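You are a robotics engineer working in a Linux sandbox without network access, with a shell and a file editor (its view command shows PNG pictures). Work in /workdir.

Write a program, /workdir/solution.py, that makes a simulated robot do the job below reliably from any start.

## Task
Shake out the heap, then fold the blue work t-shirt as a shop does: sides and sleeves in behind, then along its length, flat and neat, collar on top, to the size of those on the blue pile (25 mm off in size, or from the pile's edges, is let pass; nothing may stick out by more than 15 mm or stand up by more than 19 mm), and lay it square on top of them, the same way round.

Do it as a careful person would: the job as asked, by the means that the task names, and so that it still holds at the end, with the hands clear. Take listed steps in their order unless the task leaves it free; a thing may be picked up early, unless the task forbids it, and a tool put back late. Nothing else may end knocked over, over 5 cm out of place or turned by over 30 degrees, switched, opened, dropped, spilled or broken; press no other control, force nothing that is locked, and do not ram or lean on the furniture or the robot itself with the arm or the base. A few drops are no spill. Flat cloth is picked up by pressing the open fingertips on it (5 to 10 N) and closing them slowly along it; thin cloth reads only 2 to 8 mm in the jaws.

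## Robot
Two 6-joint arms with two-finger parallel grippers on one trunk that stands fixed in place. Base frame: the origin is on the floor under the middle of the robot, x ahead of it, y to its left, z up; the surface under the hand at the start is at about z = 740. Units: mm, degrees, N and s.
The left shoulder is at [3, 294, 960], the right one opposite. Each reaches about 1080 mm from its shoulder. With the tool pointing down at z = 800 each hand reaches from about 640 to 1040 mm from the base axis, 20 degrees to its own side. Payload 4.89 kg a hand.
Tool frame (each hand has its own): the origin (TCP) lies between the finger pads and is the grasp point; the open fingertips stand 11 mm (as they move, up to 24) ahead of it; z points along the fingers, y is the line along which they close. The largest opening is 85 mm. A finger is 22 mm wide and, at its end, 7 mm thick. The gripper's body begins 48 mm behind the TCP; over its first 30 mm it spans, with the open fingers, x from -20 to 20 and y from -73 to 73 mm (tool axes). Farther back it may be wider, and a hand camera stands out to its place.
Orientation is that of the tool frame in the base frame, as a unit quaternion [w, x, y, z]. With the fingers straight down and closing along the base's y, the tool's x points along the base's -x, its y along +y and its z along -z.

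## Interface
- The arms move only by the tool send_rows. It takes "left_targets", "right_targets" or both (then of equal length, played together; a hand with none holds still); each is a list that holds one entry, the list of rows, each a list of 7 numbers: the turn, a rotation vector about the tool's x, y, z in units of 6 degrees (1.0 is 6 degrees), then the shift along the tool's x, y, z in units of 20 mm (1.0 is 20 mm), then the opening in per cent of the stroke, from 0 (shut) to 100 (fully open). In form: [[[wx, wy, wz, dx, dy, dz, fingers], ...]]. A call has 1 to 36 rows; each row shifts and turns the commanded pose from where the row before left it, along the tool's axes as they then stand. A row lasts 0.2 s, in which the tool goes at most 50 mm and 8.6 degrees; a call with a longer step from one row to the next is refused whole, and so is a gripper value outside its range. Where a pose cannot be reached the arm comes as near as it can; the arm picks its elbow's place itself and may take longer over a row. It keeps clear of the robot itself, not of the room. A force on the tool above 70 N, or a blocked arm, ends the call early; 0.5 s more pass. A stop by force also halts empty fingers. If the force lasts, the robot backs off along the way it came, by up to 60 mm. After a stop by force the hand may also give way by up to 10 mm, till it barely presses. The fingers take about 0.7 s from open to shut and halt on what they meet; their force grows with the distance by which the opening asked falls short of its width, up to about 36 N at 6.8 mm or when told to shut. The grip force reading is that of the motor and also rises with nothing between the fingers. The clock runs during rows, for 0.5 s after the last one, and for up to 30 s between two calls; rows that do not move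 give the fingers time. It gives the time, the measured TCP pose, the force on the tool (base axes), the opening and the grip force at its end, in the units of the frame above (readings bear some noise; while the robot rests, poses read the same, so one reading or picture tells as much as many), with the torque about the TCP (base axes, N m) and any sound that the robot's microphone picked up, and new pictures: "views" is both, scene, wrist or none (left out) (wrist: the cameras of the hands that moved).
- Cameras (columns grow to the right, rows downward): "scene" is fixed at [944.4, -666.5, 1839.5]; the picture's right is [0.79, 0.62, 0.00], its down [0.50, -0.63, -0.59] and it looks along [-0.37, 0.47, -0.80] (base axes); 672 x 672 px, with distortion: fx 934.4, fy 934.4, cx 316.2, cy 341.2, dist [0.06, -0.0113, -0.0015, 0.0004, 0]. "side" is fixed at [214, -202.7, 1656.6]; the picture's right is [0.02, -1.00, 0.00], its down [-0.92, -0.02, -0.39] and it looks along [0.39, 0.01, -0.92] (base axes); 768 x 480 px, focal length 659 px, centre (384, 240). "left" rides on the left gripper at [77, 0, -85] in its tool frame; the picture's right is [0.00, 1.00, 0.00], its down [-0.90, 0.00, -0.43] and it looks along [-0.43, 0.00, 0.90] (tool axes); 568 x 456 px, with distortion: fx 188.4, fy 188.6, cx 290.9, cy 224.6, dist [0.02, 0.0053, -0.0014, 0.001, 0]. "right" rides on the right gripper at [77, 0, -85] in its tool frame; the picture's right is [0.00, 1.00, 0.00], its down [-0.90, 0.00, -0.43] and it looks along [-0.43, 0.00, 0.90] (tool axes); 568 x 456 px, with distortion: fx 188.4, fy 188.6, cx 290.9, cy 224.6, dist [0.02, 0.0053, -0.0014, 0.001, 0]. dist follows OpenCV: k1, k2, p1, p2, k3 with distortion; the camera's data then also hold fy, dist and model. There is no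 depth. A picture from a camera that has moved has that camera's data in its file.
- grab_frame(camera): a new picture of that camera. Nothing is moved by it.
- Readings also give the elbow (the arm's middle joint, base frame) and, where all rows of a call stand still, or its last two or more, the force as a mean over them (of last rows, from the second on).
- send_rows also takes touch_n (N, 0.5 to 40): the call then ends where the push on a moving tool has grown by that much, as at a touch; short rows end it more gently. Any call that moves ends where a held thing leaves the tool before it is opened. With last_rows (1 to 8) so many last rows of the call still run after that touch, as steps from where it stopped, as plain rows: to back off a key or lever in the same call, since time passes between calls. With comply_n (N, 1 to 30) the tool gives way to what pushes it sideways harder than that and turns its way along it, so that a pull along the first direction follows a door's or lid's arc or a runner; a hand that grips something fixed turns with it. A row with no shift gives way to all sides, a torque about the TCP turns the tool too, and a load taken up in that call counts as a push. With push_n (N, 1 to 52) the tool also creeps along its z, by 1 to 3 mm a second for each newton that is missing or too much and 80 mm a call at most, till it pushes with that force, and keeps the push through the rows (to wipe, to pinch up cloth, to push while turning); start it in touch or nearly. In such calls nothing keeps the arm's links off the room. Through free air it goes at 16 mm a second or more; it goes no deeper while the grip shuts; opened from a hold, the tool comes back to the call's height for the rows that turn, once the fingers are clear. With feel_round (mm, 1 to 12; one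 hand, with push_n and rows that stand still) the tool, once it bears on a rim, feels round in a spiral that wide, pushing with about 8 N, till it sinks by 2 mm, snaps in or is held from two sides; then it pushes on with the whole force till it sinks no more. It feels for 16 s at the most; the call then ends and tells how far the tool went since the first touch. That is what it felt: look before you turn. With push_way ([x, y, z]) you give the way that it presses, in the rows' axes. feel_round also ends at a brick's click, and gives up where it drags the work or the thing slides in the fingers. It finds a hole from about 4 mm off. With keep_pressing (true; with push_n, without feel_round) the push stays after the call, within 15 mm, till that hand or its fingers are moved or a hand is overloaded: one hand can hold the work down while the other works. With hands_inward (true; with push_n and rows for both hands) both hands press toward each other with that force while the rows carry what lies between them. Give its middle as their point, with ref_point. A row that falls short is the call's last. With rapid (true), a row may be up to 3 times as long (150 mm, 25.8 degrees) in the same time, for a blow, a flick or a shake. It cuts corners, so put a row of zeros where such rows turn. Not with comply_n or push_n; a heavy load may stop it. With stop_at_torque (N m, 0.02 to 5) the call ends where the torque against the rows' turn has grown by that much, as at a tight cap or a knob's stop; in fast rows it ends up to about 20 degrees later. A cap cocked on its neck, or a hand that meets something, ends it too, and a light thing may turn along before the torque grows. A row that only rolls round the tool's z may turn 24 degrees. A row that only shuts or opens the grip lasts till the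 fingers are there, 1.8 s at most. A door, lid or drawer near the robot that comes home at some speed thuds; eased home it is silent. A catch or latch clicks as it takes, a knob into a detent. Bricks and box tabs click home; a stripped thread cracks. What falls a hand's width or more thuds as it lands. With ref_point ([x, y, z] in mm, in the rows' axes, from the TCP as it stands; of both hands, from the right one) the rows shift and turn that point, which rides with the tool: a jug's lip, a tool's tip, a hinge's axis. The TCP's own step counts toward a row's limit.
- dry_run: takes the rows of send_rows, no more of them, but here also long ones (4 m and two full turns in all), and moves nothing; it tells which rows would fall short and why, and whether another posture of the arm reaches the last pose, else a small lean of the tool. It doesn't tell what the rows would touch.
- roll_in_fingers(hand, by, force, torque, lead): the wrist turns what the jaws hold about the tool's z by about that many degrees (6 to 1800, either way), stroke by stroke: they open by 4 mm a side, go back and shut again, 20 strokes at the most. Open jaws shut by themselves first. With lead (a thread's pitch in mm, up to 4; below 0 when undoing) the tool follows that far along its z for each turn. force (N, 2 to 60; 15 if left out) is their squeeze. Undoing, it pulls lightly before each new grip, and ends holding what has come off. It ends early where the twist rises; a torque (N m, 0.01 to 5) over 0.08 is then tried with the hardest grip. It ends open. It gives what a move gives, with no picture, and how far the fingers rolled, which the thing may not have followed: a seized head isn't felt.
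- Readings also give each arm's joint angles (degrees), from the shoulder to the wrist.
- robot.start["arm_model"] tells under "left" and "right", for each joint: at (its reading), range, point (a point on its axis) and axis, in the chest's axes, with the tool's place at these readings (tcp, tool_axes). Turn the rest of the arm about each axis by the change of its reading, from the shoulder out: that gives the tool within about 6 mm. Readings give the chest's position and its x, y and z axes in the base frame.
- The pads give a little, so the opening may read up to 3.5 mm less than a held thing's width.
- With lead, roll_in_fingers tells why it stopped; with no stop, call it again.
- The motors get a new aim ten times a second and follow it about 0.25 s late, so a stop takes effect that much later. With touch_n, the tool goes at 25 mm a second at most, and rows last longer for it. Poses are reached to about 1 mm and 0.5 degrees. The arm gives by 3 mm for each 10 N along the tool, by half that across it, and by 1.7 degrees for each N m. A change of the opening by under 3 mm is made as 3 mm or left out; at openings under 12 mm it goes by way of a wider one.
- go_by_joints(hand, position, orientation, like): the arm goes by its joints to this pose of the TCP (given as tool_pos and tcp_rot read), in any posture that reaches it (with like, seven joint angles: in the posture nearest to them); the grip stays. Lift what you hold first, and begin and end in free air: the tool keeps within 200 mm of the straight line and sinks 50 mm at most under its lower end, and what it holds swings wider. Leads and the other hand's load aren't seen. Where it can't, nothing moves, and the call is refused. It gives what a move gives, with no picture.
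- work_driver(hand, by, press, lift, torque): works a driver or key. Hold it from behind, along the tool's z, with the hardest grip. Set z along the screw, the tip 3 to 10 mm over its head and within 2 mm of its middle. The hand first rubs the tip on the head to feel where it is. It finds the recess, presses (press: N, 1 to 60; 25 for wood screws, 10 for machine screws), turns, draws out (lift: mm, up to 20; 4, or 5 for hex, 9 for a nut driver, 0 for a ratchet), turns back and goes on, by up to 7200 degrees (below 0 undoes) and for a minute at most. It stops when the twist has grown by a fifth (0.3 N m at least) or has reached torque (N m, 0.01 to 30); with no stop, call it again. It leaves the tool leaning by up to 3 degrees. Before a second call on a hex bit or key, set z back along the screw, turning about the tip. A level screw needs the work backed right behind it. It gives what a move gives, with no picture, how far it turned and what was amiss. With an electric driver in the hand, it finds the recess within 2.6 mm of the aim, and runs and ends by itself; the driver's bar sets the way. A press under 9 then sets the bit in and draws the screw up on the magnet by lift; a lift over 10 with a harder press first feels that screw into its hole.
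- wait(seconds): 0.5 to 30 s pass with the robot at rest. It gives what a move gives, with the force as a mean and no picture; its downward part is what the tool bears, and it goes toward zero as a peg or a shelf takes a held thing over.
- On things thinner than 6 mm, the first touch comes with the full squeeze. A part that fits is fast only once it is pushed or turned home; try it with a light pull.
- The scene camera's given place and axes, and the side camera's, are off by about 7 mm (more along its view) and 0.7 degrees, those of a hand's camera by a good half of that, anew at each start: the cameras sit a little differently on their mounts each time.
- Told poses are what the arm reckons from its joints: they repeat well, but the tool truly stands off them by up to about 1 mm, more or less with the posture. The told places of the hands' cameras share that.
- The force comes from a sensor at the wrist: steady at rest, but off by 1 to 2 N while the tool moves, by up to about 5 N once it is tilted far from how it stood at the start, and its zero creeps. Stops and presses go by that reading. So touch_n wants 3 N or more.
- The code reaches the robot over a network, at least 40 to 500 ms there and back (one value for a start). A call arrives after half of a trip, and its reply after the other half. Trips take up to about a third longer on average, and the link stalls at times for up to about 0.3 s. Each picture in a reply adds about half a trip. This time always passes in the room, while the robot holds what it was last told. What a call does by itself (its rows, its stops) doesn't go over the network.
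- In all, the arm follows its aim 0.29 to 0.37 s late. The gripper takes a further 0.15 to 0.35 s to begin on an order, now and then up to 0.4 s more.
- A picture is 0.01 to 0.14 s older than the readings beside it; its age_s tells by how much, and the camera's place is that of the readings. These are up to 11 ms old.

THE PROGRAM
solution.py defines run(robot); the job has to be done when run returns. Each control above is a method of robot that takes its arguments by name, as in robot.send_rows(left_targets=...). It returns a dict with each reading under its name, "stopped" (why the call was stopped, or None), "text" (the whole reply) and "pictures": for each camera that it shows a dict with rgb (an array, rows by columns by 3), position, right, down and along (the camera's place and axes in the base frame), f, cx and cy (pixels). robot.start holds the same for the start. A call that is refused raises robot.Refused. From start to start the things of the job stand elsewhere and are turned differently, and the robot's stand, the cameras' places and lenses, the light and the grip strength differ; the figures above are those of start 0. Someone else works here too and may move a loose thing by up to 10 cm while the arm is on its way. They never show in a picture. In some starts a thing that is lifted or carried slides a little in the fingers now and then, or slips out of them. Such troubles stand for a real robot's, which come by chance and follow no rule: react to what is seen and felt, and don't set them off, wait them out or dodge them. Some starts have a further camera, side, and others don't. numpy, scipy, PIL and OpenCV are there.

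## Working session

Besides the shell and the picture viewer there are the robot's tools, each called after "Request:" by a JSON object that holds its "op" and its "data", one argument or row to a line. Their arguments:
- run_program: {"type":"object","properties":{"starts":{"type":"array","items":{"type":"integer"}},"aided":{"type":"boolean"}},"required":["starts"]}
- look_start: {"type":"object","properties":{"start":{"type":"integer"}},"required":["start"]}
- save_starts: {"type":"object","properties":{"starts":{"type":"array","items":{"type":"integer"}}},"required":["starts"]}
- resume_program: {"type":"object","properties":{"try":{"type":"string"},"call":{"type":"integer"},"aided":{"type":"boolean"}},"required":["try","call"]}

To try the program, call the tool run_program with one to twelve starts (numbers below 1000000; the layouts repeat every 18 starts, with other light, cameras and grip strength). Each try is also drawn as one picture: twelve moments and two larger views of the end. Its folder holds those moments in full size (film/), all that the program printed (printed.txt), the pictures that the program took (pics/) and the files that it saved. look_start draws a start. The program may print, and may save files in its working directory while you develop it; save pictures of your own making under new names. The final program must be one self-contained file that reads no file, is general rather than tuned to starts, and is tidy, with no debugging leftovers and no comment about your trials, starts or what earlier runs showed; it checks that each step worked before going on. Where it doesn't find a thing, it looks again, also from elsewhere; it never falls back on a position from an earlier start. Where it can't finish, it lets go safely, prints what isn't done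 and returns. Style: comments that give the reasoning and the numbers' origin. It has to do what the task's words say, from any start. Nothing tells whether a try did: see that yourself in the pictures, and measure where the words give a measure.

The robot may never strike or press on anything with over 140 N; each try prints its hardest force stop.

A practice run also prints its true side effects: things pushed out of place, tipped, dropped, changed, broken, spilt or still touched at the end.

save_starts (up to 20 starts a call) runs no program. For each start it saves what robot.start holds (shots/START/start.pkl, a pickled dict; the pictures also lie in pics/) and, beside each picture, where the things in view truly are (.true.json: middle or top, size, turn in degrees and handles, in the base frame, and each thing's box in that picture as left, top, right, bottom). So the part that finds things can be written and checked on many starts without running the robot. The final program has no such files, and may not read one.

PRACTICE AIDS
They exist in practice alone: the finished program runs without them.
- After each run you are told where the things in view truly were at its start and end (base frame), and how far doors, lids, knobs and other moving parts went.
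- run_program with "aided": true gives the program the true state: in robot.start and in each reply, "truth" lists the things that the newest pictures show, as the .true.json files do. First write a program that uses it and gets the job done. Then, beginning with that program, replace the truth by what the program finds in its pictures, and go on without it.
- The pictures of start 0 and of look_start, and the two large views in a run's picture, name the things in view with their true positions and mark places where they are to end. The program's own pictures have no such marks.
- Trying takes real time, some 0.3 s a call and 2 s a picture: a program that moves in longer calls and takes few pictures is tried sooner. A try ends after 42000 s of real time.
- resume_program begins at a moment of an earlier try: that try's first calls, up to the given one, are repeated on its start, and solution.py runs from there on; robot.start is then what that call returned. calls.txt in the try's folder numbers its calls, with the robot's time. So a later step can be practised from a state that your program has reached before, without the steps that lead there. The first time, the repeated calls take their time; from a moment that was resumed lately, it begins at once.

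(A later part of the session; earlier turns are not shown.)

Request:
{"op": "run_program", "data": {
  "starts": [144,145,147,149,150,151,152,153,154,158,159,161]
}}

```text
start 144: the program ran to its end; ended at 731 s after 184 calls; force stops 0; side effects: none; picture: runs/043_start144/film.png
truly, at the start (base frame, mm): blue work t-shirt middle [522.0, -169.0, 780.0], its own corners (two of the hem, then the upper outer ends) [[414.0, -121.0, 742.0], [540.0, -155.0, 741.0], [390.0, -234.0, 741.0], [477.0, -79.0, 741.0]], the middle of its top edge [639.0, -238.0, 745.0], 13% lying open; folded blue work t-shirt middle [537.0, -450.0, 769.0], turned -95.0 degrees; folded blue work t-shirt middle [541.0, -464.0, 749.0], turned -98.0 degrees
truly, at the end (base frame, mm): blue work t-shirt middle [522.0, -456.0, 791.0], its own corners (two of the hem, then the upper outer ends) [[667.0, -401.0, 791.0], [635.0, -544.0, 784.0], [640.0, -460.0, 787.0], [616.0, -483.0, 797.0]], the middle of its top edge [711.0, -452.0, 781.0], 31% lying open
Folding it anew: it hangs over the pile's edge.
The shirt lies folded on the pile.

start 145: the program ran to its end; ended at 216 s after 52 calls; force stops 0; side effects: none; picture: runs/043_start145/film.png
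truly, at the start (base frame, mm): blue work t-shirt middle [704.0, 53.0, 780.0], its own corners (two of the hem, then the upper outer ends) [[587.0, 36.0, 742.0], [711.0, 74.0, 742.0], [628.0, -72.0, 741.0], [617.0, 105.0, 741.0]], the middle of its top edge [840.0, 58.0, 745.0], 13% lying open; folded blue work t-shirt middle [619.0, -309.0, 769.0], turned -92.0 degrees; folded blue work t-shirt middle [625.0, -320.0, 749.0], turned -94.0 degrees
truly, at the end (base frame, mm): blue work t-shirt middle [605.0, -304.0, 792.0], its own corners (two of the hem, then the upper outer ends) [[712.0, -241.0, 795.0], [711.0, -386.0, 785.0], [716.0, -341.0, 784.0], [709.0, -330.0, 797.0]], the middle of its top edge [806.0, -279.0, 781.0], 31% lying open
The shirt lies folded on the pile.

start 147: the program ran to its end; ended at 215 s after 52 calls; force stops 0; side effects: none; picture: runs/043_start147/film.png
truly, at the start (base frame, mm): blue work t-shirt middle [557.0, 41.0, 780.0], its own corners (two of the hem, then the upper outer ends) [[440.0, 61.0, 742.0], [570.0, 59.0, 742.0], [445.0, -54.0, 741.0], [490.0, 117.0, 741.0]], the middle of its top edge [687.0, 3.0, 745.0], 13% lying open; folded blue work t-shirt middle [555.0, -354.0, 769.0], turned -89.0 degrees; folded blue work t-shirt middle [561.0, -361.0, 749.0], turned -92.0 degrees
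truly, at the end (base frame, mm): blue work t-shirt middle [531.0, -354.0, 791.0], its own corners (two of the hem, then the upper outer ends) [[646.0, -277.0, 789.0], [647.0, -421.0, 783.0], [637.0, -370.0, 787.0], [635.0, -337.0, 793.0]], the middle of its top edge [723.0, -352.0, 781.0], 31% lying open
The shirt lies folded on the pile.

start 149: the program ran to its end; ended at 222 s after 52 calls; force stops 0; side effects: none; picture: runs/043_start149/film.png
truly, at the start (base frame, mm): blue work t-shirt middle [532.0, -194.0, 780.0], its own corners (two of the hem, then the upper outer ends) [[413.0, -200.0, 742.0], [541.0, -174.0, 741.0], [444.0, -312.0, 741.0], [450.0, -134.0, 741.0]], the middle of its top edge [667.0, -202.0, 745.0], 13% lying open; folded blue work t-shirt middle [530.0, -496.0, 769.0], turned -88.0 degrees; folded blue work t-shirt middle [536.0, -502.0, 749.0], turned -91.0 degrees
truly, at the end (base frame, mm): blue work t-shirt middle [512.0, -497.0, 792.0], its own corners (two of the hem, then the upper outer ends) [[624.0, -449.0, 786.0], [617.0, -561.0, 792.0], [599.0, -512.0, 793.0], [605.0, -543.0, 798.0]], the middle of its top edge [708.0, -484.0, 781.0], 29% lying open
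The shirt lies folded on the pile.

start 150: the program ran to its end; ended at 252 s after 61 calls; force stops 0; side effects: none; picture: runs/043_start150/film.png
truly, at the start (base frame, mm): blue work t-shirt middle [679.0, 20.0, 780.0], its own corners (two of the hem, then the upper outer ends) [[562.0, 46.0, 742.0], [692.0, 37.0, 741.0], [562.0, -70.0, 741.0], [616.0, 99.0, 741.0]], the middle of its top edge [806.0, -24.0, 745.0], 13% lying open; folded blue work t-shirt middle [629.0, -303.0, 769.0], turned -95.0 degrees; folded blue work t-shirt middle [633.0, -317.0, 749.0], turned -98.0 degrees
truly, at the end (base frame, mm): blue work t-shirt middle [620.0, -300.0, 791.0], its own corners (two of the hem, then the upper outer ends) [[737.0, -234.0, 784.0], [716.0, -393.0, 792.0], [729.0, -373.0, 789.0], [730.0, -334.0, 794.0]], the middle of its top edge [820.0, -306.0, 773.0], 31% lying open
The shirt lies folded on the pile.

start 151: the program ran to its end; ended at 288 s after 72 calls; force stops 0; side effects: none; picture: runs/043_start151/film.png
truly, at the start (base frame, mm): blue work t-shirt middle [612.0, -193.0, 780.0], its own corners (two of the hem, then the upper outer ends) [[494.0, -180.0, 742.0], [624.0, -175.0, 742.0], [506.0, -295.0, 741.0], [541.0, -121.0, 741.0]], the middle of its top edge [745.0, -223.0, 745.0], 13% lying open; folded blue work t-shirt middle [541.0, -549.0, 769.0], turned -102.0 degrees; folded blue work t-shirt middle [542.0, -555.0, 749.0], turned -105.0 degrees
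truly, at the end (base frame, mm): blue work t-shirt middle [490.0, -562.0, 793.0], its own corners (two of the hem, then the upper outer ends) [[594.0, -483.0, 785.0], [592.0, -634.0, 792.0], [602.0, -555.0, 791.0], [606.0, -554.0, 803.0]], the middle of its top edge [687.0, -543.0, 777.0], 30% lying open
The shirt lies folded on the pile.

start 152: the program ran to its end; ended at 821 s after 194 calls; force stops 0; side effects: none; picture: runs/043_start152/film.png
truly, at the start (base frame, mm): blue work t-shirt middle [689.0, 22.0, 780.0], its own corners (two of the hem, then the upper outer ends) [[584.0, 78.0, 742.0], [707.0, 35.0, 742.0], [553.0, -34.0, 741.0], [650.0, 115.0, 741.0]], the middle of its top edge [801.0, -55.0, 745.0], 13% lying open; folded blue work t-shirt middle [590.0, -349.0, 769.0], turned -77.0 degrees; folded blue work t-shirt middle [594.0, -350.0, 749.0], turned -80.0 degrees
truly, at the end (base frame, mm): blue work t-shirt middle [584.0, -352.0, 792.0], its own corners (two of the hem, then the upper outer ends) [[667.0, -281.0, 787.0], [693.0, -385.0, 791.0], [669.0, -292.0, 785.0], [701.0, -370.0, 797.0]], the middle of its top edge [777.0, -300.0, 766.0], 31% lying open
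Folding it anew: it does not lie flat on the pile.
The shirt lies folded on the pile.

start 153: the program ran to its end; ended at 208 s after 53 calls; force stops 0; side effects: none; picture: runs/043_start153/film.png
truly, at the start (base frame, mm): blue work t-shirt middle [551.0, -105.0, 780.0], its own corners (two of the hem, then the upper outer ends) [[436.0, -74.0, 742.0], [565.0, -88.0, 741.0], [430.0, -190.0, 741.0], [491.0, -23.0, 741.0]], the middle of its top edge [677.0, -154.0, 745.0], 13% lying open; folded blue work t-shirt middle [523.0, -349.0, 769.0], turned -87.0 degrees; folded blue work t-shirt middle [528.0, -354.0, 749.0], turned -89.0 degrees
truly, at the end (base frame, mm): blue work t-shirt middle [506.0, -355.0, 792.0], its own corners (two of the hem, then the upper outer ends) [[626.0, -274.0, 784.0], [612.0, -418.0, 790.0], [618.0, -393.0, 789.0], [606.0, -385.0, 808.0]], the middle of its top edge [702.0, -324.0, 781.0], 30% lying open
The shirt lies folded on the pile.

start 154: the program ran to its end; ended at 45 s after 26 calls; force stops 0; side effects: none; picture: runs/043_start154/film.png
truly, at the start (base frame, mm): blue work t-shirt middle [624.0, 47.0, 780.0], its own corners (two of the hem, then the upper outer ends) [[508.0, 72.0, 742.0], [638.0, 64.0, 742.0], [508.0, -44.0, 741.0], [561.0, 126.0, 741.0]], the middle of its top edge [753.0, 4.0, 745.0], 13% lying open; folded blue work t-shirt middle [578.0, -330.0, 769.0], turned -80.0 degrees; folded blue work t-shirt middle [583.0, -329.0, 749.0], turned -82.0 degrees
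truly, at the end (base frame, mm): blue work t-shirt middle [624.0, 47.0, 780.0], its own corners (two of the hem, then the upper outer ends) [[508.0, 72.0, 742.0], [638.0, 64.0, 742.0], [508.0, -44.0, 741.0], [561.0, 126.0, 741.0]], the middle of its top edge [753.0, 4.0, 745.0], 13% lying open
Trying again: too little of the shirt is to be seen.
Trying again: too little of the shirt is to be seen.
Trying again: too little of the shirt is to be seen.
Trying again: too little of the shirt is to be seen.
Trying again: too little of the shirt is to be seen.
Trying again: too little of the shirt is to be seen.
Trying again: too little of the shirt is to be seen.
Trying again: too little of the shirt is to be seen.
Trying again: too little of the shirt is to be seen.
Trying again: too little of the shirt is to be seen.
Trying again: too little of the shirt is to be seen.
Trying again: too little of the shirt is to be seen.
Trying again: too little of the shirt is to be seen.
Trying again: too little of the shirt is to be seen.
Trying again: too little of the shirt is to be seen.
Trying again: too little of the shirt is to be seen.
Trying again: too little of the shirt is to be seen.
Trying again: too little of the shirt is to be seen.
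Trying again: too little of the shirt is to be seen.
Trying again: too little of the shirt is to be seen.
Trying again: too little of the shirt is to be seen.
Trying again: too little of the shirt is to be seen.
Not done: the shirt is not folded.

start 158: the program ran to its end; ended at 248 s after 61 calls; force stops 0; side effects: none; picture: runs/043_start158/film.png
truly, at the start (base frame, mm): blue work t-shirt middle [515.0, 39.0, 780.0], its own corners (two of the hem, then the upper outer ends) [[396.0, 34.0, 742.0], [524.0, 59.0, 742.0], [426.0, -78.0, 741.0], [434.0, 99.0, 741.0]], the middle of its top edge [650.0, 29.0, 745.0], 13% lying open; folded blue work t-shirt middle [468.0, -309.0, 769.0], turned -96.0 degrees; folded blue work t-shirt middle [472.0, -323.0, 749.0], turned -99.0 degrees
truly, at the end (base frame, mm): blue work t-shirt middle [457.0, -307.0, 791.0], its own corners (two of the hem, then the upper outer ends) [[591.0, -250.0, 784.0], [556.0, -410.0, 787.0], [559.0, -357.0, 786.0], [542.0, -344.0, 804.0]], the middle of its top edge [656.0, -296.0, 780.0], 31% lying open
The shirt lies folded on the pile.

start 159: the program ran to its end; ended at 231 s after 61 calls; force stops 0; side effects: none; picture: runs/043_start159/film.png
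truly, at the start (base frame, mm): blue work t-shirt middle [564.0, -80.0, 780.0], its own corners (two of the hem, then the upper outer ends) [[453.0, -38.0, 742.0], [580.0, -65.0, 742.0], [435.0, -152.0, 741.0], [513.0, 7.0, 741.0]], the middle of its top edge [684.0, -143.0, 745.0], 13% lying open; folded blue work t-shirt middle [516.0, -371.0, 769.0], turned -98.0 degrees; folded blue work t-shirt middle [519.0, -383.0, 749.0], turned -100.0 degrees
truly, at the end (base frame, mm): blue work t-shirt middle [500.0, -368.0, 793.0], its own corners (two of the hem, then the upper outer ends) [[626.0, -328.0, 784.0], [594.0, -438.0, 790.0], [572.0, -398.0, 791.0], [583.0, -430.0, 803.0]], the middle of its top edge [691.0, -379.0, 781.0], 29% lying open
The shirt lies folded on the pile.

start 161: the program ran to its end; ended at 243 s after 61 calls; force stops 0; side effects: none; picture: runs/043_start161/film.png
truly, at the start (base frame, mm): blue work t-shirt middle [664.0, 1.0, 780.0], its own corners (two of the hem, then the upper outer ends) [[557.0, 53.0, 742.0], [681.0, 14.0, 742.0], [529.0, -59.0, 741.0], [621.0, 93.0, 741.0]], the middle of its top edge [778.0, -72.0, 745.0], 13% lying open; folded blue work t-shirt middle [627.0, -258.0, 769.0], turned -99.0 degrees; folded blue work t-shirt middle [630.0, -268.0, 749.0], turned -102.0 degrees
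truly, at the end (base frame, mm): blue work t-shirt middle [613.0, -256.0, 792.0], its own corners (two of the hem, then the upper outer ends) [[736.0, -207.0, 786.0], [705.0, -317.0, 788.0], [729.0, -272.0, 784.0], [714.0, -300.0, 800.0]], the middle of its top edge [821.0, -248.0, 781.0], 31% lying open
The shirt lies folded on the pile.
```

```bash
cd /workdir; ls; ls runs/043_start154 runs/043_start154/pics | head -60; cat runs/043_start154/printed.txt | head; wc -l src/*.py
```

```text
__pycache__
build.py
dev.py
ed.py
fake.py
geo.py
kin.py
leans.py
lib.py
mont.py
pics
queue
runs
shots
solution.py
src
src_023
src_024
src_034
src_038
src_041
src_042
src_043
start0
v
vt.py
runs/043_start154:
calls.txt
film
film.png
pics
printed.txt
solution.py

runs/043_start154/pics:
000_left.json
000_left.png
000_right.json
000_right.png
000_scene.json
000_scene.png
000_side.json
000_side.png
001_left.json
001_left.png
001_right.json
001_right.png
002_left.json
002_left.png
002_right.json
002_right.png
003_right.json
003_right.png
005_right.json
005_right.png
007_left.json
007_left.png
007_right.json
007_right.png
008_left.json
008_left.png
008_right.json
008_right.png
009_left.json
009_left.png
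009_right.json
009_right.png
011_left.json
011_left.png
011_right.json
011_right.png
012_left.json
012_left.png
012_right.json
012_right.png
013_left.json
013_left.png
013_right.json
013_right.png
014_left.json
014_left.png
014_right.json
014_right.png
016_left.json
016_left.png
016_right.json
Trying again: too little of the shirt is to be seen.
Trying again: too little of the shirt is to be seen.
Trying again: too little of the shirt is to be seen.
Trying again: too little of the shirt is to be seen.
Trying again: too little of the shirt is to be seen.
Trying again: too little of the shirt is to be seen.
Trying again: too little of the shirt is to be seen.
Trying again: too little of the shirt is to be seen.
Trying again: too little of the shirt is to be seen.
Trying again: too little of the shirt is to be seen.
  339 src/a_motion.py
  115 src/b_vision.py
  210 src/c_find.py
  542 src/d_job.py
   18 src/variants.py
  104 src/z_dev.py
 1328 total
```

```bash
cd /workdir; cat src/b_vision.py
```

```text
# ---------------------------------------------------------------- seeing the table from above

CELL = 2.0                       # mm a cell of the map; a hand camera resolves about 4 mm from its lookout
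ORIGIN = V([80.0, -920.0])
GRID = ORIGIN + CELL * np.stack(np.mgrid[:620, :800], -1)
PILE_TOP = 39.0                  # two folded shirts, by triangulation
PILE_RIM = PILE_TOP - 9          # their rounded rim makes the outline


def cell(xy):
    """Column and row of a place, as OpenCV counts them."""
    return (V(xy, float) - ORIGIN)[..., ::-1] / CELL


def sample(layer, xy):
    col, row = np.moveaxis(cell(xy), -1, 0)
    return ndimage.map_coordinates(layer, [row, col], order=1, output=float)


def across(direction):
    """The direction a quarter turn to the left."""
    return V([-direction[1], direction[0]])


def project(camera, points):
    """Pixels and depths of points; those behind the lens or beyond its model land far outside."""
    q = (points - V(camera["position"])) @ V([camera["right"], camera["down"], camera["along"]]).T
    depth = np.maximum(q[..., 2], 1.0)
    x, y = q[..., 0] / depth, q[..., 1] / depth
    r2 = x * x + y * y
    k1, k2, p1, p2, k3 = camera.get("dist", [0.0] * 5)
    gain = 1 + r2 * (k1 + r2 * (k2 + r2 * k3))
    u = camera["cx"] + camera["f"] * (x * gain + 2 * p1 * x * y + p2 * (r2 + 2 * x * x))
    v = camera["cy"] + camera.get("fy", camera["f"]) * (y * gain + 2 * p2 * x * y + p1 * (r2 + 2 * y * y))
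    return np.where((r2 > 7)[..., None], -1e4, np.stack([u, v], -1)), depth


def own_outline(arms, hand):
    """Mask of what the robot hides of a hand's picture: that hand's fingers and the other arm."""
    camera = arms.last["pictures"][hand]
    hidden = np.zeros(camera["rgb"].shape[:2], np.uint8)
    half = arms.width(hand) / 2
    tip = finger_reach(2 * half) + 3
    for s in (-1, 1):
        pad = [(x, s * y, z) for x in (-13, 13) for y in (half - 4, half + 14) for z in (tip, tip - 45)]
        link = [(x, s * y, z) for x in (-18, 18) for y, z in ((half - 3, tip - 38), (half + 22, tip - 38), (8, -55), (75, -55))]
        for part in (pad, link):
            pixels = project(camera, arms.last[hand + "_tool_pos"] + V(part) @ arms.axes(hand).T)[0]
            cv2.fillConvexPoly(hidden, cv2.convexHull(pixels[pixels[:, 0] > -1e3].astype(np.int32)), 1)
    hidden[int(0.7 * len(hidden)):] = 1
    other = OTHER[hand]
    balls, radii, _ = arm_shape(other, arms.pos(other), arms.axes(other)[None])
    eye = V(camera["position"])
    for ball, radius in zip(balls[0], radii + 22):
        side = unit(np.cross(ball - eye, UP))
        rim = towards(np.arange(0, 360, 30)).T @ V([side, unit(np.cross(ball - eye, side))])
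        pixels = project(camera, ball + radius * rim)[0]
        if (pixels[:, 0] > -1e3).any():
            cv2.fillConvexPoly(hidden, cv2.convexHull(pixels[pixels[:, 0] > -1e3].astype(np.int32)), 1)
    return hidden


def tint_of(rgb):
    """How blue each pixel is, whatever the brightness."""
    red, _, blue = np.moveaxis(cv2.GaussianBlur(rgb, (0, 0), 0.8) + 3, -1, 0)
    return (blue - red) / (blue + red)


class View:
    """A hand camera's picture, laid onto a level plane so high over the table."""

    def __init__(self, camera, hidden, height):
        self.camera, self.height = camera, height
        pixels = project(camera, np.dstack([GRID, np.full(GRID.shape[:2], TOP + height)]))[0].astype(np.float32)
        self.rgb = cv2.remap(camera["rgb"].astype(np.float32), pixels, None, cv2.INTER_LINEAR)
        self.seen = cv2.erode(cv2.remap(1 - hidden, pixels, None, cv2.INTER_NEAREST), np.ones((5, 5))) > 0
        # Most of the view is grey table, which gives the camera's colour cast.
        tint = tint_of(self.rgb)
        self.tint = tint - np.median(tint[self.seen & (abs(tint) < 0.15)])
        # Tint is about 0.4 on the shirts, 0 on the table and the white print, and -0.3 on the orange print.
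        self.blue = np.clip(self.tint / 0.2 - 0.5, 0, 1) * self.seen

    def behind(self, pile):
        """The cells that the pile covers from this camera, whose error grows with the distance."""
        eye = V(self.camera["position"])
        corners = pile.corners(12 + np.linalg.norm(pile.centre - eye[:2]) / 35)
        corners = np.vstack([corners, pile.point(pile.length / 2 + 32, V([-95, 95]))])
        shadow = [eye[:2] + (corners - eye[:2]) * (eye[2] - TOP - self.height) / (eye[2] - TOP - z) for z in (0, PILE_TOP)]
        return polygon(cv2.convexHull(np.vstack(shadow).astype(np.float32))[:, 0])


def polygon(corners):
    mask = np.zeros(GRID.shape[:2], np.uint8)
    cv2.fillPoly(mask, [np.round(cell(corners) * 16).astype(np.int32)], 1, shift=4)
    return mask > 0


def find_table(views):
    """The near left corner: where the table's rectangle runs along most brightness steps."""
    rows, cols = int(DEPTH / CELL), int(WIDTH / CELL)
    score = 0
    for view in views:
        grey = np.log(view.rgb.mean(2) + 12)
        plain = ndimage.binary_erosion(view.seen & (view.tint < 0.2), iterations=6)
        # Steps are averaged over 80 mm along an edge, which cancels the stains, and capped, so that length counts.
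        ahead, aside = [np.minimum(abs(ndimage.uniform_filter1d(
            plain * ndimage.gaussian_filter(grey, 2.5, order=order), 40, axis)), 0.025)
            for order, axis in (((1, 0), 1), ((0, 1), 0))]
        ahead, aside = np.cumsum(ahead, 1), np.cumsum(aside, 0)
        ahead, aside = ahead[:, cols:] - ahead[:, :-cols], aside[rows:] - aside[:-rows]
        score = score + ahead[rows:] + ahead[:-rows] + aside[:, cols:] + aside[:, :-cols]
    row, col = np.unravel_index(ndimage.gaussian_filter(score, 2).argmax(), score.shape)
    return GRID[row, col + cols]
```

```bash
cd /workdir; cat src/c_find.py
```

```text
# ---------------------------------------------------------------- finding the pile and the shirt

# Sizes of the work shirt, measured on it lying flat and on the pile. Places along it count from the back of the neck.
LENGTH, HEM, PRINT = 660.0, 475.0, 258.0     # length, width and the middle of the chest print
FOLDED = (340.0, 272.0)          # a shirt on the pile, from its fold to its shoulders; the collar adds 25
STRIP = 256.0                    # width after the side folds; hanging for the last fold widens the chest by 30


class Rect:
    """A rectangle on the table; its axis points to the collar."""

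    def __init__(self, centre, axis, length, width):
        self.centre, self.axis, self.length, self.width = V(centre, float), unit(axis), length, width

    def point(self, along, aside=0.0):
        return self.centre + np.multiply.outer(along, self.axis) + np.multiply.outer(aside, across(self.axis))

    def corners(self, margin=0.0):
        return self.point(V([1, 1, -1, -1]) * (self.length / 2 + margin), V([1, -1, -1, 1]) * (self.width / 2 + margin))

    def local(self, points):
        return (points - self.centre) @ V([self.axis, across(self.axis)]).T

    def beyond(self, points):
        """How far points lie outside; negative inside."""
        return (abs(self.local(points)) - V([self.length, self.width]) / 2).max(-1)


def disc(radius):
    return cv2.getStructuringElement(cv2.MORPH_ELLIPSE, (2 * int(radius / CELL) + 1,) * 2)


def morph(mask, operation, radius):
    return cv2.morphologyEx(mask.astype(np.uint8), operation, disc(radius)) > 0


def largest(mask):
    labels = ndimage.label(mask)[0]
    return labels == 1 + np.bincount(labels.ravel(), minlength=2)[1:].argmax()


class Cloth:
    """The blue cloth in some views, within a region and leaving out what a box on the table covers."""

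    def __init__(self, views, region, box=None, earlier=None):
        seen = V([view.seen & region & (box is None or ~view.behind(box)) for view in views])
        blue = V([view.blue for view in views])
        if earlier:
            # An earlier look stands in for what is hidden now.
            blue, seen = np.where(seen, blue, earlier.all), seen | earlier.seen
        self.seen = seen.any(0)
        mean = (blue * seen).sum(0) / np.maximum(seen.sum(0), 1)
        # What stands up hides table behind it, elsewhere for each camera: cloth is only where all agree.
        filled = V([ndimage.binary_fill_holes(morph(layer > 0.5, cv2.MORPH_CLOSE, 10)) for layer in blue * seen])
        self.all = morph(self.seen & (filled | ~seen).all(0), cv2.MORPH_OPEN, 6)
        self.any = filled.any(0)
        self.mask = largest(self.all)
        self.points = GRID[self.mask]
        self.area = len(self.points) * CELL ** 2
        inner = morph(self.all, cv2.MORPH_ERODE, 12)
        self.ink = inner & self.seen & (mean < 0.5)
        # For edges the cameras are averaged, which halves their errors.
        self.cover = np.where(self.seen, np.maximum(mean, inner), np.nan)

    def edge(self, starts, direction, reach):
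        """How far from each start the cloth ends, along a direction; NaN where no end is seen."""
        values = sample(self.cover, np.atleast_2d(starts)[:, None] + np.arange(reach)[:, None] * direction)
        first = (values > 0.5).argmin(1)
        return np.where((first > 0) & (values[np.arange(len(first)), first] <= 0.5), first - 0.5, np.nan)

    def print_centre(self, region):
        """The middle of the chest print, or None if under half of its 12000 square mm show."""
        ink = GRID[self.ink & region]
        return ink.mean(0) if len(ink) * CELL ** 2 > 6000 else None

    def fit(self, rect):
        """Moves a rectangle's four sides onto the cloth's edges; stray points, where other cloth touches, count little."""
        for _ in range(2):
            found = []
            for side, out in enumerate((rect.axis, across(rect.axis), -rect.axis, -across(rect.axis))):
                half, span = (rect.width / 2, rect.length) if side % 2 else (rect.length / 2, rect.width)
                places = np.linspace(-0.4, 0.4, 17) * span
                gaps = self.edge(rect.centre + (half - 35) * out + places[:, None] * across(out), out, 75) - 35
                found += [(side, place, gap) for place, gap in zip(places, gaps) if np.isfinite(gap)]
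            if len(found) < 20:
                return None
            side, place, gap = V(found).T
            x = optimize.least_squares(lambda x: np.append(x[side.astype(int)] - x[4] * place - gap, x[:4] / 10),
                                       np.zeros(5), loss="cauchy", f_scale=3).x
            rect = Rect(rect.point((x[0] - x[2]) / 2, (x[1] - x[3]) / 2), rect.axis + x[4] * across(rect.axis),
                        rect.length + x[0] + x[2], rect.width + x[1] + x[3])
        return rect

    def facing(self, rect, sign):
        """The rectangle turned so that the print lies on the given side of its middle; None without a print."""
        centre = self.print_centre(polygon(rect.corners()))
        if centre is None:
            return None
        return Rect(rect.centre, rect.axis * sign * np.sign(rect.local(centre)[0]), rect.length, rect.width)

    def tip(self, score):
        """The end of the cloth where a score of its points is highest, and the way out of the cloth there."""
        if not self.area:
            raise Trouble("the shirt is not to be seen")
        end = self.points[score > score.max() - 3].mean(0)
        end = self.points[np.linalg.norm(self.points - end, axis=1).argmin()]
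        return end, unit(end - self.points[np.linalg.norm(self.points - end, axis=1) < 55].mean(0))

    def tip_near(self, place, out):
        """The end that sticks out farthest along a direction, within 60 mm of a place."""
        return self.tip(self.points @ out - 1000 * (np.linalg.norm(self.points - place, axis=1) > 60))


def find_pile(cloth, last=None):
    """The pile is the printed blue rectangle with bare table round it."""
    coarse = 4
    layer = cv2.resize(cloth.all.astype(np.float32), None, fx=1 / coarse, fy=1 / coarse, interpolation=cv2.INTER_AREA)
    places = GRID[coarse // 2::coarse, coarse // 2::coarse]
    offsets = CELL * coarse * np.stack(np.mgrid[-36:37, -36:37], -1)
    # Somebody may shift it by 100 mm, but it is not turned round.
    far = 0 if last is None else np.linalg.norm(places - last.centre, axis=2) > 130
    best = (0.6, None)
    for angle in np.arange(-30, 31, 5) + heading(last.axis) if last else range(0, 180, 5):
        beyond = Rect((0, 0), towards(angle), *FOLDED).beyond(offsets)
        inside, ring = beyond < -5, (beyond > 12) & (beyond < 40)
        score = cv2.filter2D(layer, -1, inside / inside.sum() - ring / ring.sum(), borderType=cv2.BORDER_CONSTANT) - far
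        if score.max() > best[0]:
            best = score.max(), Rect(places.reshape(-1, 2)[score.argmax()], towards(angle), *FOLDED)
    rect = best[1] and cloth.fit(best[1])
    rect = rect and cloth.facing(rect, -1)
    # The outline is that of both shirts, and the lower one shows by a few mm on the right.
    return rect and Rect(rect.point(0, 2), towards(heading(rect.axis) + 0.7), rect.length, rect.width)


def lobe_score(cloth):
    """How far each point sticks out from the cloth's bulk: most at the end of a sleeve or at a corner."""
    # The bulk stands high, so it is taken with all that it hides from either camera.
    depth = ndimage.distance_transform_edt(cloth.any & morph(cloth.mask, cv2.MORPH_DILATE, 50))
    return (ndimage.distance_transform_edt(depth < 0.6 * depth.max()) * CELL)[cloth.mask]


def far_corners(cloth, angle):
    """The left and the right corner of the cloth's end at a heading."""
    return [cloth.tip(cloth.points @ towards(angle + turn))[0] for turn in (40, -40)]


def find_hem(cloth):
    """The hem's left and right corner, if it lies open and away from the robot: a square end of the shirt's width."""
    ends = far_corners(cloth, 0)
    hem = Rect(np.mean(ends, 0), -across(ends[0] - ends[1]), 0, np.linalg.norm(ends[0] - ends[1]))
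    along = hem.local(cloth.points)[:, 0]
    straight = abs(hem.width - HEM + 20) < 55 and abs(heading(hem.axis)) < 20 and along.max() < 40
    # The body is as wide as its hem up to the sleeves; the pile may hide 125 mm of that.
    widths = V([(abs(along + depth) < 10).sum() * CELL ** 2 / 20 for depth in (30, 130, 200, 260)])
    return ends if straight and HEM - 125 < widths.min() and widths.max() < HEM + 28 else None


def find_flat(cloth):
    """The body's rectangle, if the shirt lies flat and on its back, with the hem away from the robot."""
    hem, centre = far_corners(cloth, -10), cloth.print_centre(cloth.mask)
    axis = across(unit(hem[0] - hem[1]))
    # Only the half below the sleeves has straight sides.
    lower = cloth.fit(Rect(np.mean(hem, 0) + 160 * axis, axis, 320, HEM))
    if lower is None or centre is None or abs(lower.width - HEM) > 25:
        return None
    along, aside = lower.local(centre)
    if abs(along + lower.length / 2 + PRINT - LENGTH) > 45 or abs(aside) > 35:
        return None
    body = Rect(lower.point(along + PRINT - LENGTH / 2), lower.axis, LENGTH, lower.width)
    # 130 mm from the middle, the shoulders' edge is 20 mm short of the neck.
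    return body if sample(cloth.mask | ~cloth.seen, body.point(LENGTH / 2 - 55, V([-130, 130]))).min() > 0.5 else None


def find_strip(cloth):
    """The shirt with its sides folded in: a full rectangle of its whole length, print up."""
    centre, size, angle = cv2.minAreaRect(cloth.points.astype(np.float32))
    rect = Rect(centre, towards(angle + 90 * (size[1] > size[0])), max(size), min(size))
    # This first outline takes in the collar's points and every bulge, so it is the fitted one that has to be right.
    if not -130 < rect.length - LENGTH < 80 or rect.width > FOLDED[1] + 55 or cloth.area < 0.77 * rect.length * rect.width:
        return None
    rect = cloth.fit(rect)
    rect = rect and cloth.facing(rect, 1)
    if rect is None or abs(rect.width - STRIP) > 28 or abs(wrap(heading(rect.axis) - 90)) > 40:
        return None
    # The collar may hang over the table's edge and the hem may touch the pile, so the print gives the place.
    along = rect.local(cloth.print_centre(cloth.mask))[0]
    return Rect(rect.point(along + PRINT - LENGTH / 2), rect.axis, LENGTH, rect.width)


def long_sides(cloth, pile):
    """The width of the cloth on the pile, and how far any of it sticks out of the straight line of either side."""
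    along = np.arange(-150, 151, 10.0)
    edges = V([cloth.edge(pile.point(along), side * across(pile.axis), 260) for side in (1, -1)])
    seen = np.isfinite(edges).all(0)
    if seen.sum() < 10:
        raise Trouble("the sides of the pile are not to be seen")
    along, edges = along[seen], edges[:, seen]
    return np.percentile(edges.sum(0), 85), max((edge - np.polyval(np.polyfit(along, edge, 1), along)).max() for edge in edges)


def peak_height(camera, pile):
    """How high the blue cloth stands over the pile's top, from a camera that looks level across it."""
    height, aside = np.mgrid[120:-10:-1.0, -300:300:2.0]
    plane = pile.centre + aside[..., None] * across(unit(pile.centre - camera["position"][:2]))
    pixels = project(camera, np.dstack([plane, TOP + PILE_TOP + height]))[0].astype(np.float32)
    tint = tint_of(cv2.remap(camera["rgb"].astype(np.float32), pixels, None, cv2.INTER_LINEAR))
    # The top rows show the grey wall. The cloth's rim shines, which costs the outline 3 mm.
    return 3 + height[largest(morph(tint - np.median(tint[:25]) > 0.18, cv2.MORPH_OPEN, 2))].max(initial=0)
```

```bash
cd /workdir; sed -n 1,290p src/d_job.py
```

```text
# ---------------------------------------------------------------- handling cloth

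PINCH = 44.0        # opening for a pinch: it gathers a pleat that holds, and takes little of the shirt's width
DEEP_PINCH = 64.0   # lower plies slide less than the top one; from this opening all four rise into the jaws
PRESS = 8.0         # N, within the 5 to 10 that flat cloth calls for
EMPTY = 1.0         # cloth reads 2 mm or more in the jaws, empty jaws about 0
LENS, LENS_DOWN = V([77.0, 0.0, -85.0 - HOLD]), V([-0.90, 0.0, -0.43])      # a hand camera in its tool's axes
INSET = 20.0        # a pinch this far from an edge is safely on the cloth, and the rim is too short to flop over


class Handler:
    """Looks at the table, pinches cloth and carries it."""

    def __init__(self, robot):
        self.robot, self.arms = robot, Arms(robot)
        self.pile, self.table, self.cloth, self.holding = None, None, None, set()
        self.span, self.twist = 0.0, {}
        self.covered = False         # whether the shirt may lie on the pile

    def spot(self, x, y):
        """A place on the table, from its near left corner."""
        return self.arms.corner + V([x, y])

    def go(self, *legs, **options):
        stopped = self.arms.move(*legs, **options)["stopped"]
        for hand in sorted(self.holding):
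            if self.arms.width(hand) < EMPTY:
                raise Trouble(f"the cloth slipped out of the {hand} hand")
        if stopped and "touch_n" not in options:
            raise Trouble(stopped)

    def views(self, hands=HANDS, height=3.0):
        return [View(self.arms.last["pictures"][hand], own_outline(self.arms, hand), height) for hand in hands]

    def lookout(self, hand, x, y):
        """From here a camera sees the table from 245 mm nearer to 420 mm farther, clear of its own fingers.

        Where the arm does not reach so far, the hand stays back and leans more.
        """
        ways = [dict(p=at(self.spot(x - 11 * more, y), 526), axes=posture(0, 10 + more, 0), open=50) for more in (0, 5, 10)]
        return next((way for way in ways if self.arms.cost(hand, way["p"], way["axes"][None])[0] < 2), ways[-1])

    def find_room(self):
        """The start pictures show the table's left edge; a look from higher up then shows all of it."""
        self.arms.corner = V([160.0, find_table(self.views(height=0))[1]])
        self.go(dict(left=self.lookout("left", 240, -300), right=self.lookout("right", 240, -800)), look=True)
        self.arms.corner = find_table(self.views(height=0))
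        self.table = polygon(self.spot(0, 0) + V([[-30, 0], [DEPTH, 0], [DEPTH, -WIDTH], [-30, -WIDTH]]))

    def overview(self, shift=0):
        """Both cameras look at the whole table: checks the pile's place and gives the cloth that lies beside it."""
        lookouts = dict(left=self.lookout("left", 219 + shift, -250), right=self.lookout("right", 219 + shift, -830))
        self.go(lookouts, look=True)
        top = Cloth(self.views(["right"], PILE_RIM), self.table)
        # The loose shirt may blur the pile's outline, so only bare table in its place shows that it was moved.
        # From here its edges are seen to about 12 mm.
        bare = (polygon(self.pile.corners(-12)) & top.seen & ~top.all).sum() * CELL ** 2 if self.pile else np.inf
        pile = bare > 2000 and not self.covered and find_pile(top, self.pile)
        if pile:
            self.pile = self.measure(pile) or self.pile or pile
            self.go(lookouts, look=True)
        if self.pile is None:
            raise Trouble("the blue pile is not to be seen")
        return self.loose_cloth(HANDS, needed=not self.covered)

    def look_down(self, pile, height):
        """Two looks from straight above; with half a turn between them, the camera's errors cancel in the mean."""
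        axes = posture(heading(pile.axis) + V([90, -90]))
        # Near the wall the hand stands more over the middle, and higher, so that its fingers hide no more.
        places = [at(pile.centre, 500 + 2.2 * shift) - axes @ (LENS - (shift, 0, 0)) for shift in (0, 20, 40)]
        for p, turned in zip(next((p for p in places if self.arms.cost("right", p, axes).max() < 2), places[-1]), axes):
            self.go(dict(right=dict(p=p, axes=turned, open=85)), look=True)
            yield Cloth(self.views(["right"], height), self.table)

    def measure(self, pile):
        """The pile's rectangle to about 2 mm, or None unless both looks from above agree on it."""
        a, b = [find_pile(cloth, pile) for cloth in self.look_down(pile, PILE_RIM)]
        if not (a and b) or abs(a.corners() - b.corners()).max() > 40:
            return None
        return Rect((a.centre + b.centre) / 2, a.axis + b.axis, (a.length + b.length) / 2, (a.width + b.width) / 2)

    def loose_cloth(self, hands, needed=True):
        self.cloth = Cloth(self.views(hands), self.table, self.pile)
        # Even the heap covers twice as much.
        if self.cloth.area > 15000:
            return self.cloth
        if needed:
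            raise Trouble("too little of the shirt is to be seen")
        return None

    def grip_axes(self, grips, turns):
        """Tool axes for pinches {hand: (point, roll)}: fingertips level, and as upright as reach allows."""
        turn, lean = V([(turn, lean) for turn in turns for lean in range(-36, 43, 6)]).T
        ways = {}
        for hand, (point, wanted) in grips.items():
            roll = wanted + turn
            axes = posture(roll, lean, roll)
            fingers = np.minimum(*[self.pile.beyond(point + s * 30 * axes[:, :2, 1]) for s in (-1, 1)])
            ways[hand] = at(point, 3), axes, (1.5 * (lean / 12) ** 2 + (wrap(roll) / 90) ** 2 + (wrap(turn, 180) / 45) ** 2
                                              + (np.maximum(25 - fingers, 0) / 8) ** 2)
        return {hand: ways[hand][1][i] for hand, i in self.arms.easiest(ways).items()}

    def over(self, points, axes, height, opening=PINCH):
        """A leg that puts the open fingertips so high over points; of a leaning pad, 22 mm wide, the lower corner."""
        return {hand: dict(p=at(point, height + 9 * np.hypot(*axes[hand][:2, 2]))
                           + (HOLD - finger_reach(opening)) * axes[hand][:, 2], axes=axes[hand], open=opening)
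                for hand, point in points.items()}

    def hover(self, grips, sights, turns=(0,)):
        """Brings the hands near their pinches, with the given places in sight; gives their rolls and what each sees."""
        axes = self.grip_axes(grips, turns)
        leg = self.over({hand: grip[0] for hand, grip in grips.items()}, axes, 85)
        shifts = V([(x, y, z) for x in (-40, 0, 40) for y in (-40, 0, 40) for z in (0, 35, 80)])
        ways = {}
        for hand in grips:
            places = leg[hand]["p"] + shifts
            lens = places + axes[hand] @ LENS
            # The fingers begin just below the picture's middle, so the places are to lie 25 mm above it.
            below = ((V([at(sight, 0) for sight in sights[hand]]) - lens[:, None]) @ axes[hand] @ LENS_DOWN).max(1)
            ways[hand] = (places, np.tile(axes[hand], (len(shifts), 1, 1)),
                          (np.maximum(below + 25, 0) / 8) ** 2 + (shifts ** 2).sum(1) / 70 ** 2)
        self.go({hand: dict(leg[hand], p=ways[hand][0][i]) for hand, i in self.arms.easiest(ways).items()}, look=True)
        return ({hand: roll_of(axes[hand]) for hand in grips},
                {hand: Cloth(self.views([hand]), self.table, self.pile, self.cloth) for hand in grips})

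    def pinch(self, points, rolls, height=4.0, opening=PINCH, turns=(0,)):
        """Presses the open fingertips on the cloth and closes them slowly along it."""
        axes = self.grip_axes({hand: (point, rolls[hand]) for hand, point in points.items()}, turns)
        legs = [self.over(points, axes, h, opening) for h in (60, height + 10, height)]
        self.go(*legs)
        for hand in points:
            if np.linalg.norm((self.arms.pos(hand) - legs[-1][hand]["p"])[:2]) > 15:
                raise Trouble(f"the {hand} hand does not reach its place")
        # The tool goes no deeper once the grip shuts, so the push is built up first.
        # Rows that only close would each wait for the fingers; 1 mm to and fro keeps the closing even.
        count = 2 * round(opening / 22)
        steps = [(1.0, 0)] * 4 + [(1 - i / count, (-1) ** i) for i in range(1, count + 1)] + [(0, 0)]
        self.arms.send(points, [[0, 0, 0, shift / 20, 0, 0, part * opening / 0.85] for part, shift in steps], push_n=PRESS)
        # The fingers rub on the table and shut fully only when the push is taken off: the arm has given by 3 mm.
        self.arms.send(points, [[0, 0, 0, 0, 0, -1.5 / 20, 0]] * 2 + [[0] * 7])
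        self.holding |= set(points)
        for hand in points:
            if self.arms.width(hand) < EMPTY:
                raise Trouble(f"the {hand} hand caught no cloth")
        middle, angle, self.span = self.grip_line()
        self.twist = {hand: wrap(roll_of(self.arms.axes(hand)) - angle) for hand in HANDS}

    def pinch_tips(self, tips):
        """Pinches ends of the cloth {hand: (end, way out)}, after a second look from close by."""
        rolls, close = self.hover({hand: (end - INSET * out, heading(out) + 90) for hand, (end, out) in tips.items()},
                                  {hand: [end, end - INSET * out] for hand, (end, out) in tips.items()},
                                  turns=[half + turn for half in (0, 180) for turn in (0, -22, 22, -45, 45)])
        points = {}
        for hand, (end, out) in tips.items():
            seen, way = close[hand].tip_near(end, out)
            if np.linalg.norm(seen - end) > 45:
                raise Trouble("the cloth is no longer where it was seen")
            points[hand] = seen - INSET * unit(out + way)
        self.pinch(points, rolls)

    def grip_line(self):
        """The middle between the hands, the heading from the right one to the left one, and their distance."""
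        left, right = self.arms.pos("left"), self.arms.pos("right")
        return (left + right)[:2] / 2, heading(left - right), float(np.linalg.norm(left - right))

    def line(self, middle, height, angle=90.0, **leg):
        """A leg with both hands on a level line, each keeping its roll to the cloth and its fingers off the pile."""
        for hand, side in zip(HANDS, (1, -1)):
            point = middle + side * self.span / 2 * towards(angle)
            floor = PILE_TOP + 6 if self.pile.beyond(point) < 15 else 0
            leg[hand] = dict(p=at(point, max(height, floor)), roll=wrap(self.twist[hand] + angle))
        return leg

    def stretch(self, most):
        """Draws the hands apart till the cloth between them pulls with 3 N."""
        middle, angle, span = self.grip_line()
        step = np.append(towards(angle), 0) * max(most - span, 4) / 2
        self.go({hand: dict(p=self.arms.pos(hand) + side * step, axes=self.arms.axes(hand))
                 for hand, side in zip(HANDS, (1, -1))}, touch_n=3)
        self.span = self.grip_line()[2]

    def release(self, hands, *legs, opening=26, way=(0, 0), then=None, look=False):
        """After some last legs: opens a little, draws the fingers out of the cloth, also along a level way, and rises."""
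        self.holding -= set(hands)
        back = {hand: (legs[-1][hand]["p"] if legs else self.arms.pos(hand)) + np.append(way, 0) for hand in hands}
        stiff = legs[-1].get("stiff", 0) if legs else 0
        # Opened wide at once, the inner finger would push a ridge into the cloth. Leaning fingers leave along their length.
        self.go(*legs, dict(rows=2 * bool(legs), stiff=stiff),
                dict({hand: dict(open=opening) for hand in hands}, rows=4, stiff=stiff),
                dict({hand: dict(p=back[hand] + 38 * UP, axes="keep") for hand in hands}, step=20, stiff=stiff + 38),
                {hand: dict(p=back[hand] + 110 * UP, open=45) for hand in hands}, then or dict(rows=0), look=look)

    def shake(self, leg):
        """Goes to a leg's places and flicks the hands up and down about them, twice."""
        def stroke(way):
            return dict({hand: dict(leg[hand], p=leg[hand]["p"] + way * V([35, 0, 40])) for hand in leg}, step=130)
        # Rapid rows cut corners unless a row of rest lies between them.
        self.go(leg, *[part for way in (1, -1, 1, -1) for part in (stroke(way), dict(rows=1))], leg, rapid=True)

    def put_down(self, hands):
        """Shakes what these hands hold and draws it onto the free part of the table, to trail away from the robot."""
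        lanes = dict(left=-200, right=-480 if len(hands) == 2 else -340)
        aside = dict(left=self.lookout("left", 240, -120), right=self.lookout("right", 219, -900))

        def above(x, more, height):
            return {hand: dict(p=at(self.spot(x, lanes[hand] - more), height), roll=0) for hand in hands}
        self.holding = set()
        self.go({hand: dict(p=self.arms.pos(hand) + 60 * UP) for hand in hands}, dict(aside, **above(330, 200, 600)))
        self.shake(above(330, 200, 600))
        self.go(above(480, 140, 500), above(90, 80, 60))
        self.release(hands)

    def let_go(self):
        """After trouble: opens the hands, and first lays down what still hangs from them; True if there was any."""
        low = [hand for hand in HANDS if self.arms.pos(hand)[2] < TOP + 120]
        held = [hand for hand in HANDS if hand not in low and self.arms.shut(hand) and self.arms.width(hand) >= EMPTY]
        self.holding = set()
        if low:
            self.release(low)
        if held:
            self.put_down(held)
        return bool(held)


# ---------------------------------------------------------------- the job

ROUNDS = 22         # the job takes five looks; the others are for steps that have to be repeated
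FOLD_AT = 120.0     # the last fold runs this far beyond the print's middle, which gives the pile's length
STIFF = 16.0        # the strip's eight plies stand this far out of the jaws before they bend
NUDGE = 41.0        # the pile is shifted only if it is out of reach, and by less than the 50 mm that the task allows
LANDING = 210.0     # hanging this far beyond the pile's middle, the shoulders come to lie on its far edge


class Job(Handler):

    def __init__(self, robot):
        super().__init__(robot)
        self.best_end, self.tried = None, []     # the heading of a good end to begin with; ends that did not serve
        self.nudged = 0.0

    def first_grip(self, cloth):
        """The hand and the end to lift the shirt by: one that has not failed before, and if possible for the left hand."""
        score = lobe_score(cloth) if self.best_end is None else cloth.points @ towards(self.best_end)
        self.best_end = None
        for hand in HANDS:
            passed = list(self.tried)
            for _ in range(8):
                end, out = cloth.tip(score - sum(1000 * (np.linalg.norm(cloth.points - p, axis=1) < 70) for p in passed))
                passed.append(end)
                if self.arms.effort(hand, at(end, 6)) < 15:
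                    self.tried.append(end)
                    return {hand: (end, out)}
        raise Trouble("no end of the shirt is within reach")

    def spread(self, cloth):
        """Finds the two sleeves, shakes the shirt out by them and lays it down with the hem away from the robot.

        Hanging from a sleeve, the lowest part is the other sleeve or the far corner of the hem. Held by that as
        well and laid down, either the hem lies open or the other sleeve sticks out ahead, near the right hand.
        """
        self.pinch_tips(self.first_grip(cloth))
        if "right" in self.holding:
            return self.put_down(["right"])
        # The shirt is lifted till it hangs free, then lowered toward the near left, so that its lowest end lands first.
        anchor = self.spot(150, -60)
        self.go(dict(left=dict(p=at(self.arms.pos("left"), 130)), right=self.lookout("right", 219, -900)),
                dict(left=dict(p=at(self.spot(400, -540), 766), roll=0)), dict(left={}, rows=2),
                dict(left=dict(p=at(self.spot(360, -480), 666))),
                dict(left=dict(p=at(anchor, 306)), right=self.lookout("right", 300, -600)), look=True)
        self.tried, self.covered = [], False
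        cloth = self.loose_cloth(["right"])
        end = cloth.tip(cloth.points @ unit(self.spot(400, -540) - anchor))
        for _ in range(3):
            self.pinch_tips(dict(right=end))
            self.shake_and_lay()
            cloth = self.loose_cloth(["right"])
            end = cloth.tip(cloth.points @ towards(-20))
            # The sleeves' ends are 700 mm apart. With less, or with the far part near the left hand, it has no sleeve.
            far = cloth.points[cloth.points[:, 0] > cloth.points[:, 0].max() - 60].mean(0)
            if find_hem(cloth) or self.span < 600 or self.arms.pos("left")[1] - far[1] < 0.48 * self.span:
                break
        # If the hem is not open, a sleeve to begin with anew sticks out ahead.
        self.best_end = None if find_hem(cloth) else 10
        self.release(["left"])

    def shake_and_lay(self):
        middle, high = self.spot(310, -500), 616
        # The pinches are at least as far apart along the cloth as they are now.
```

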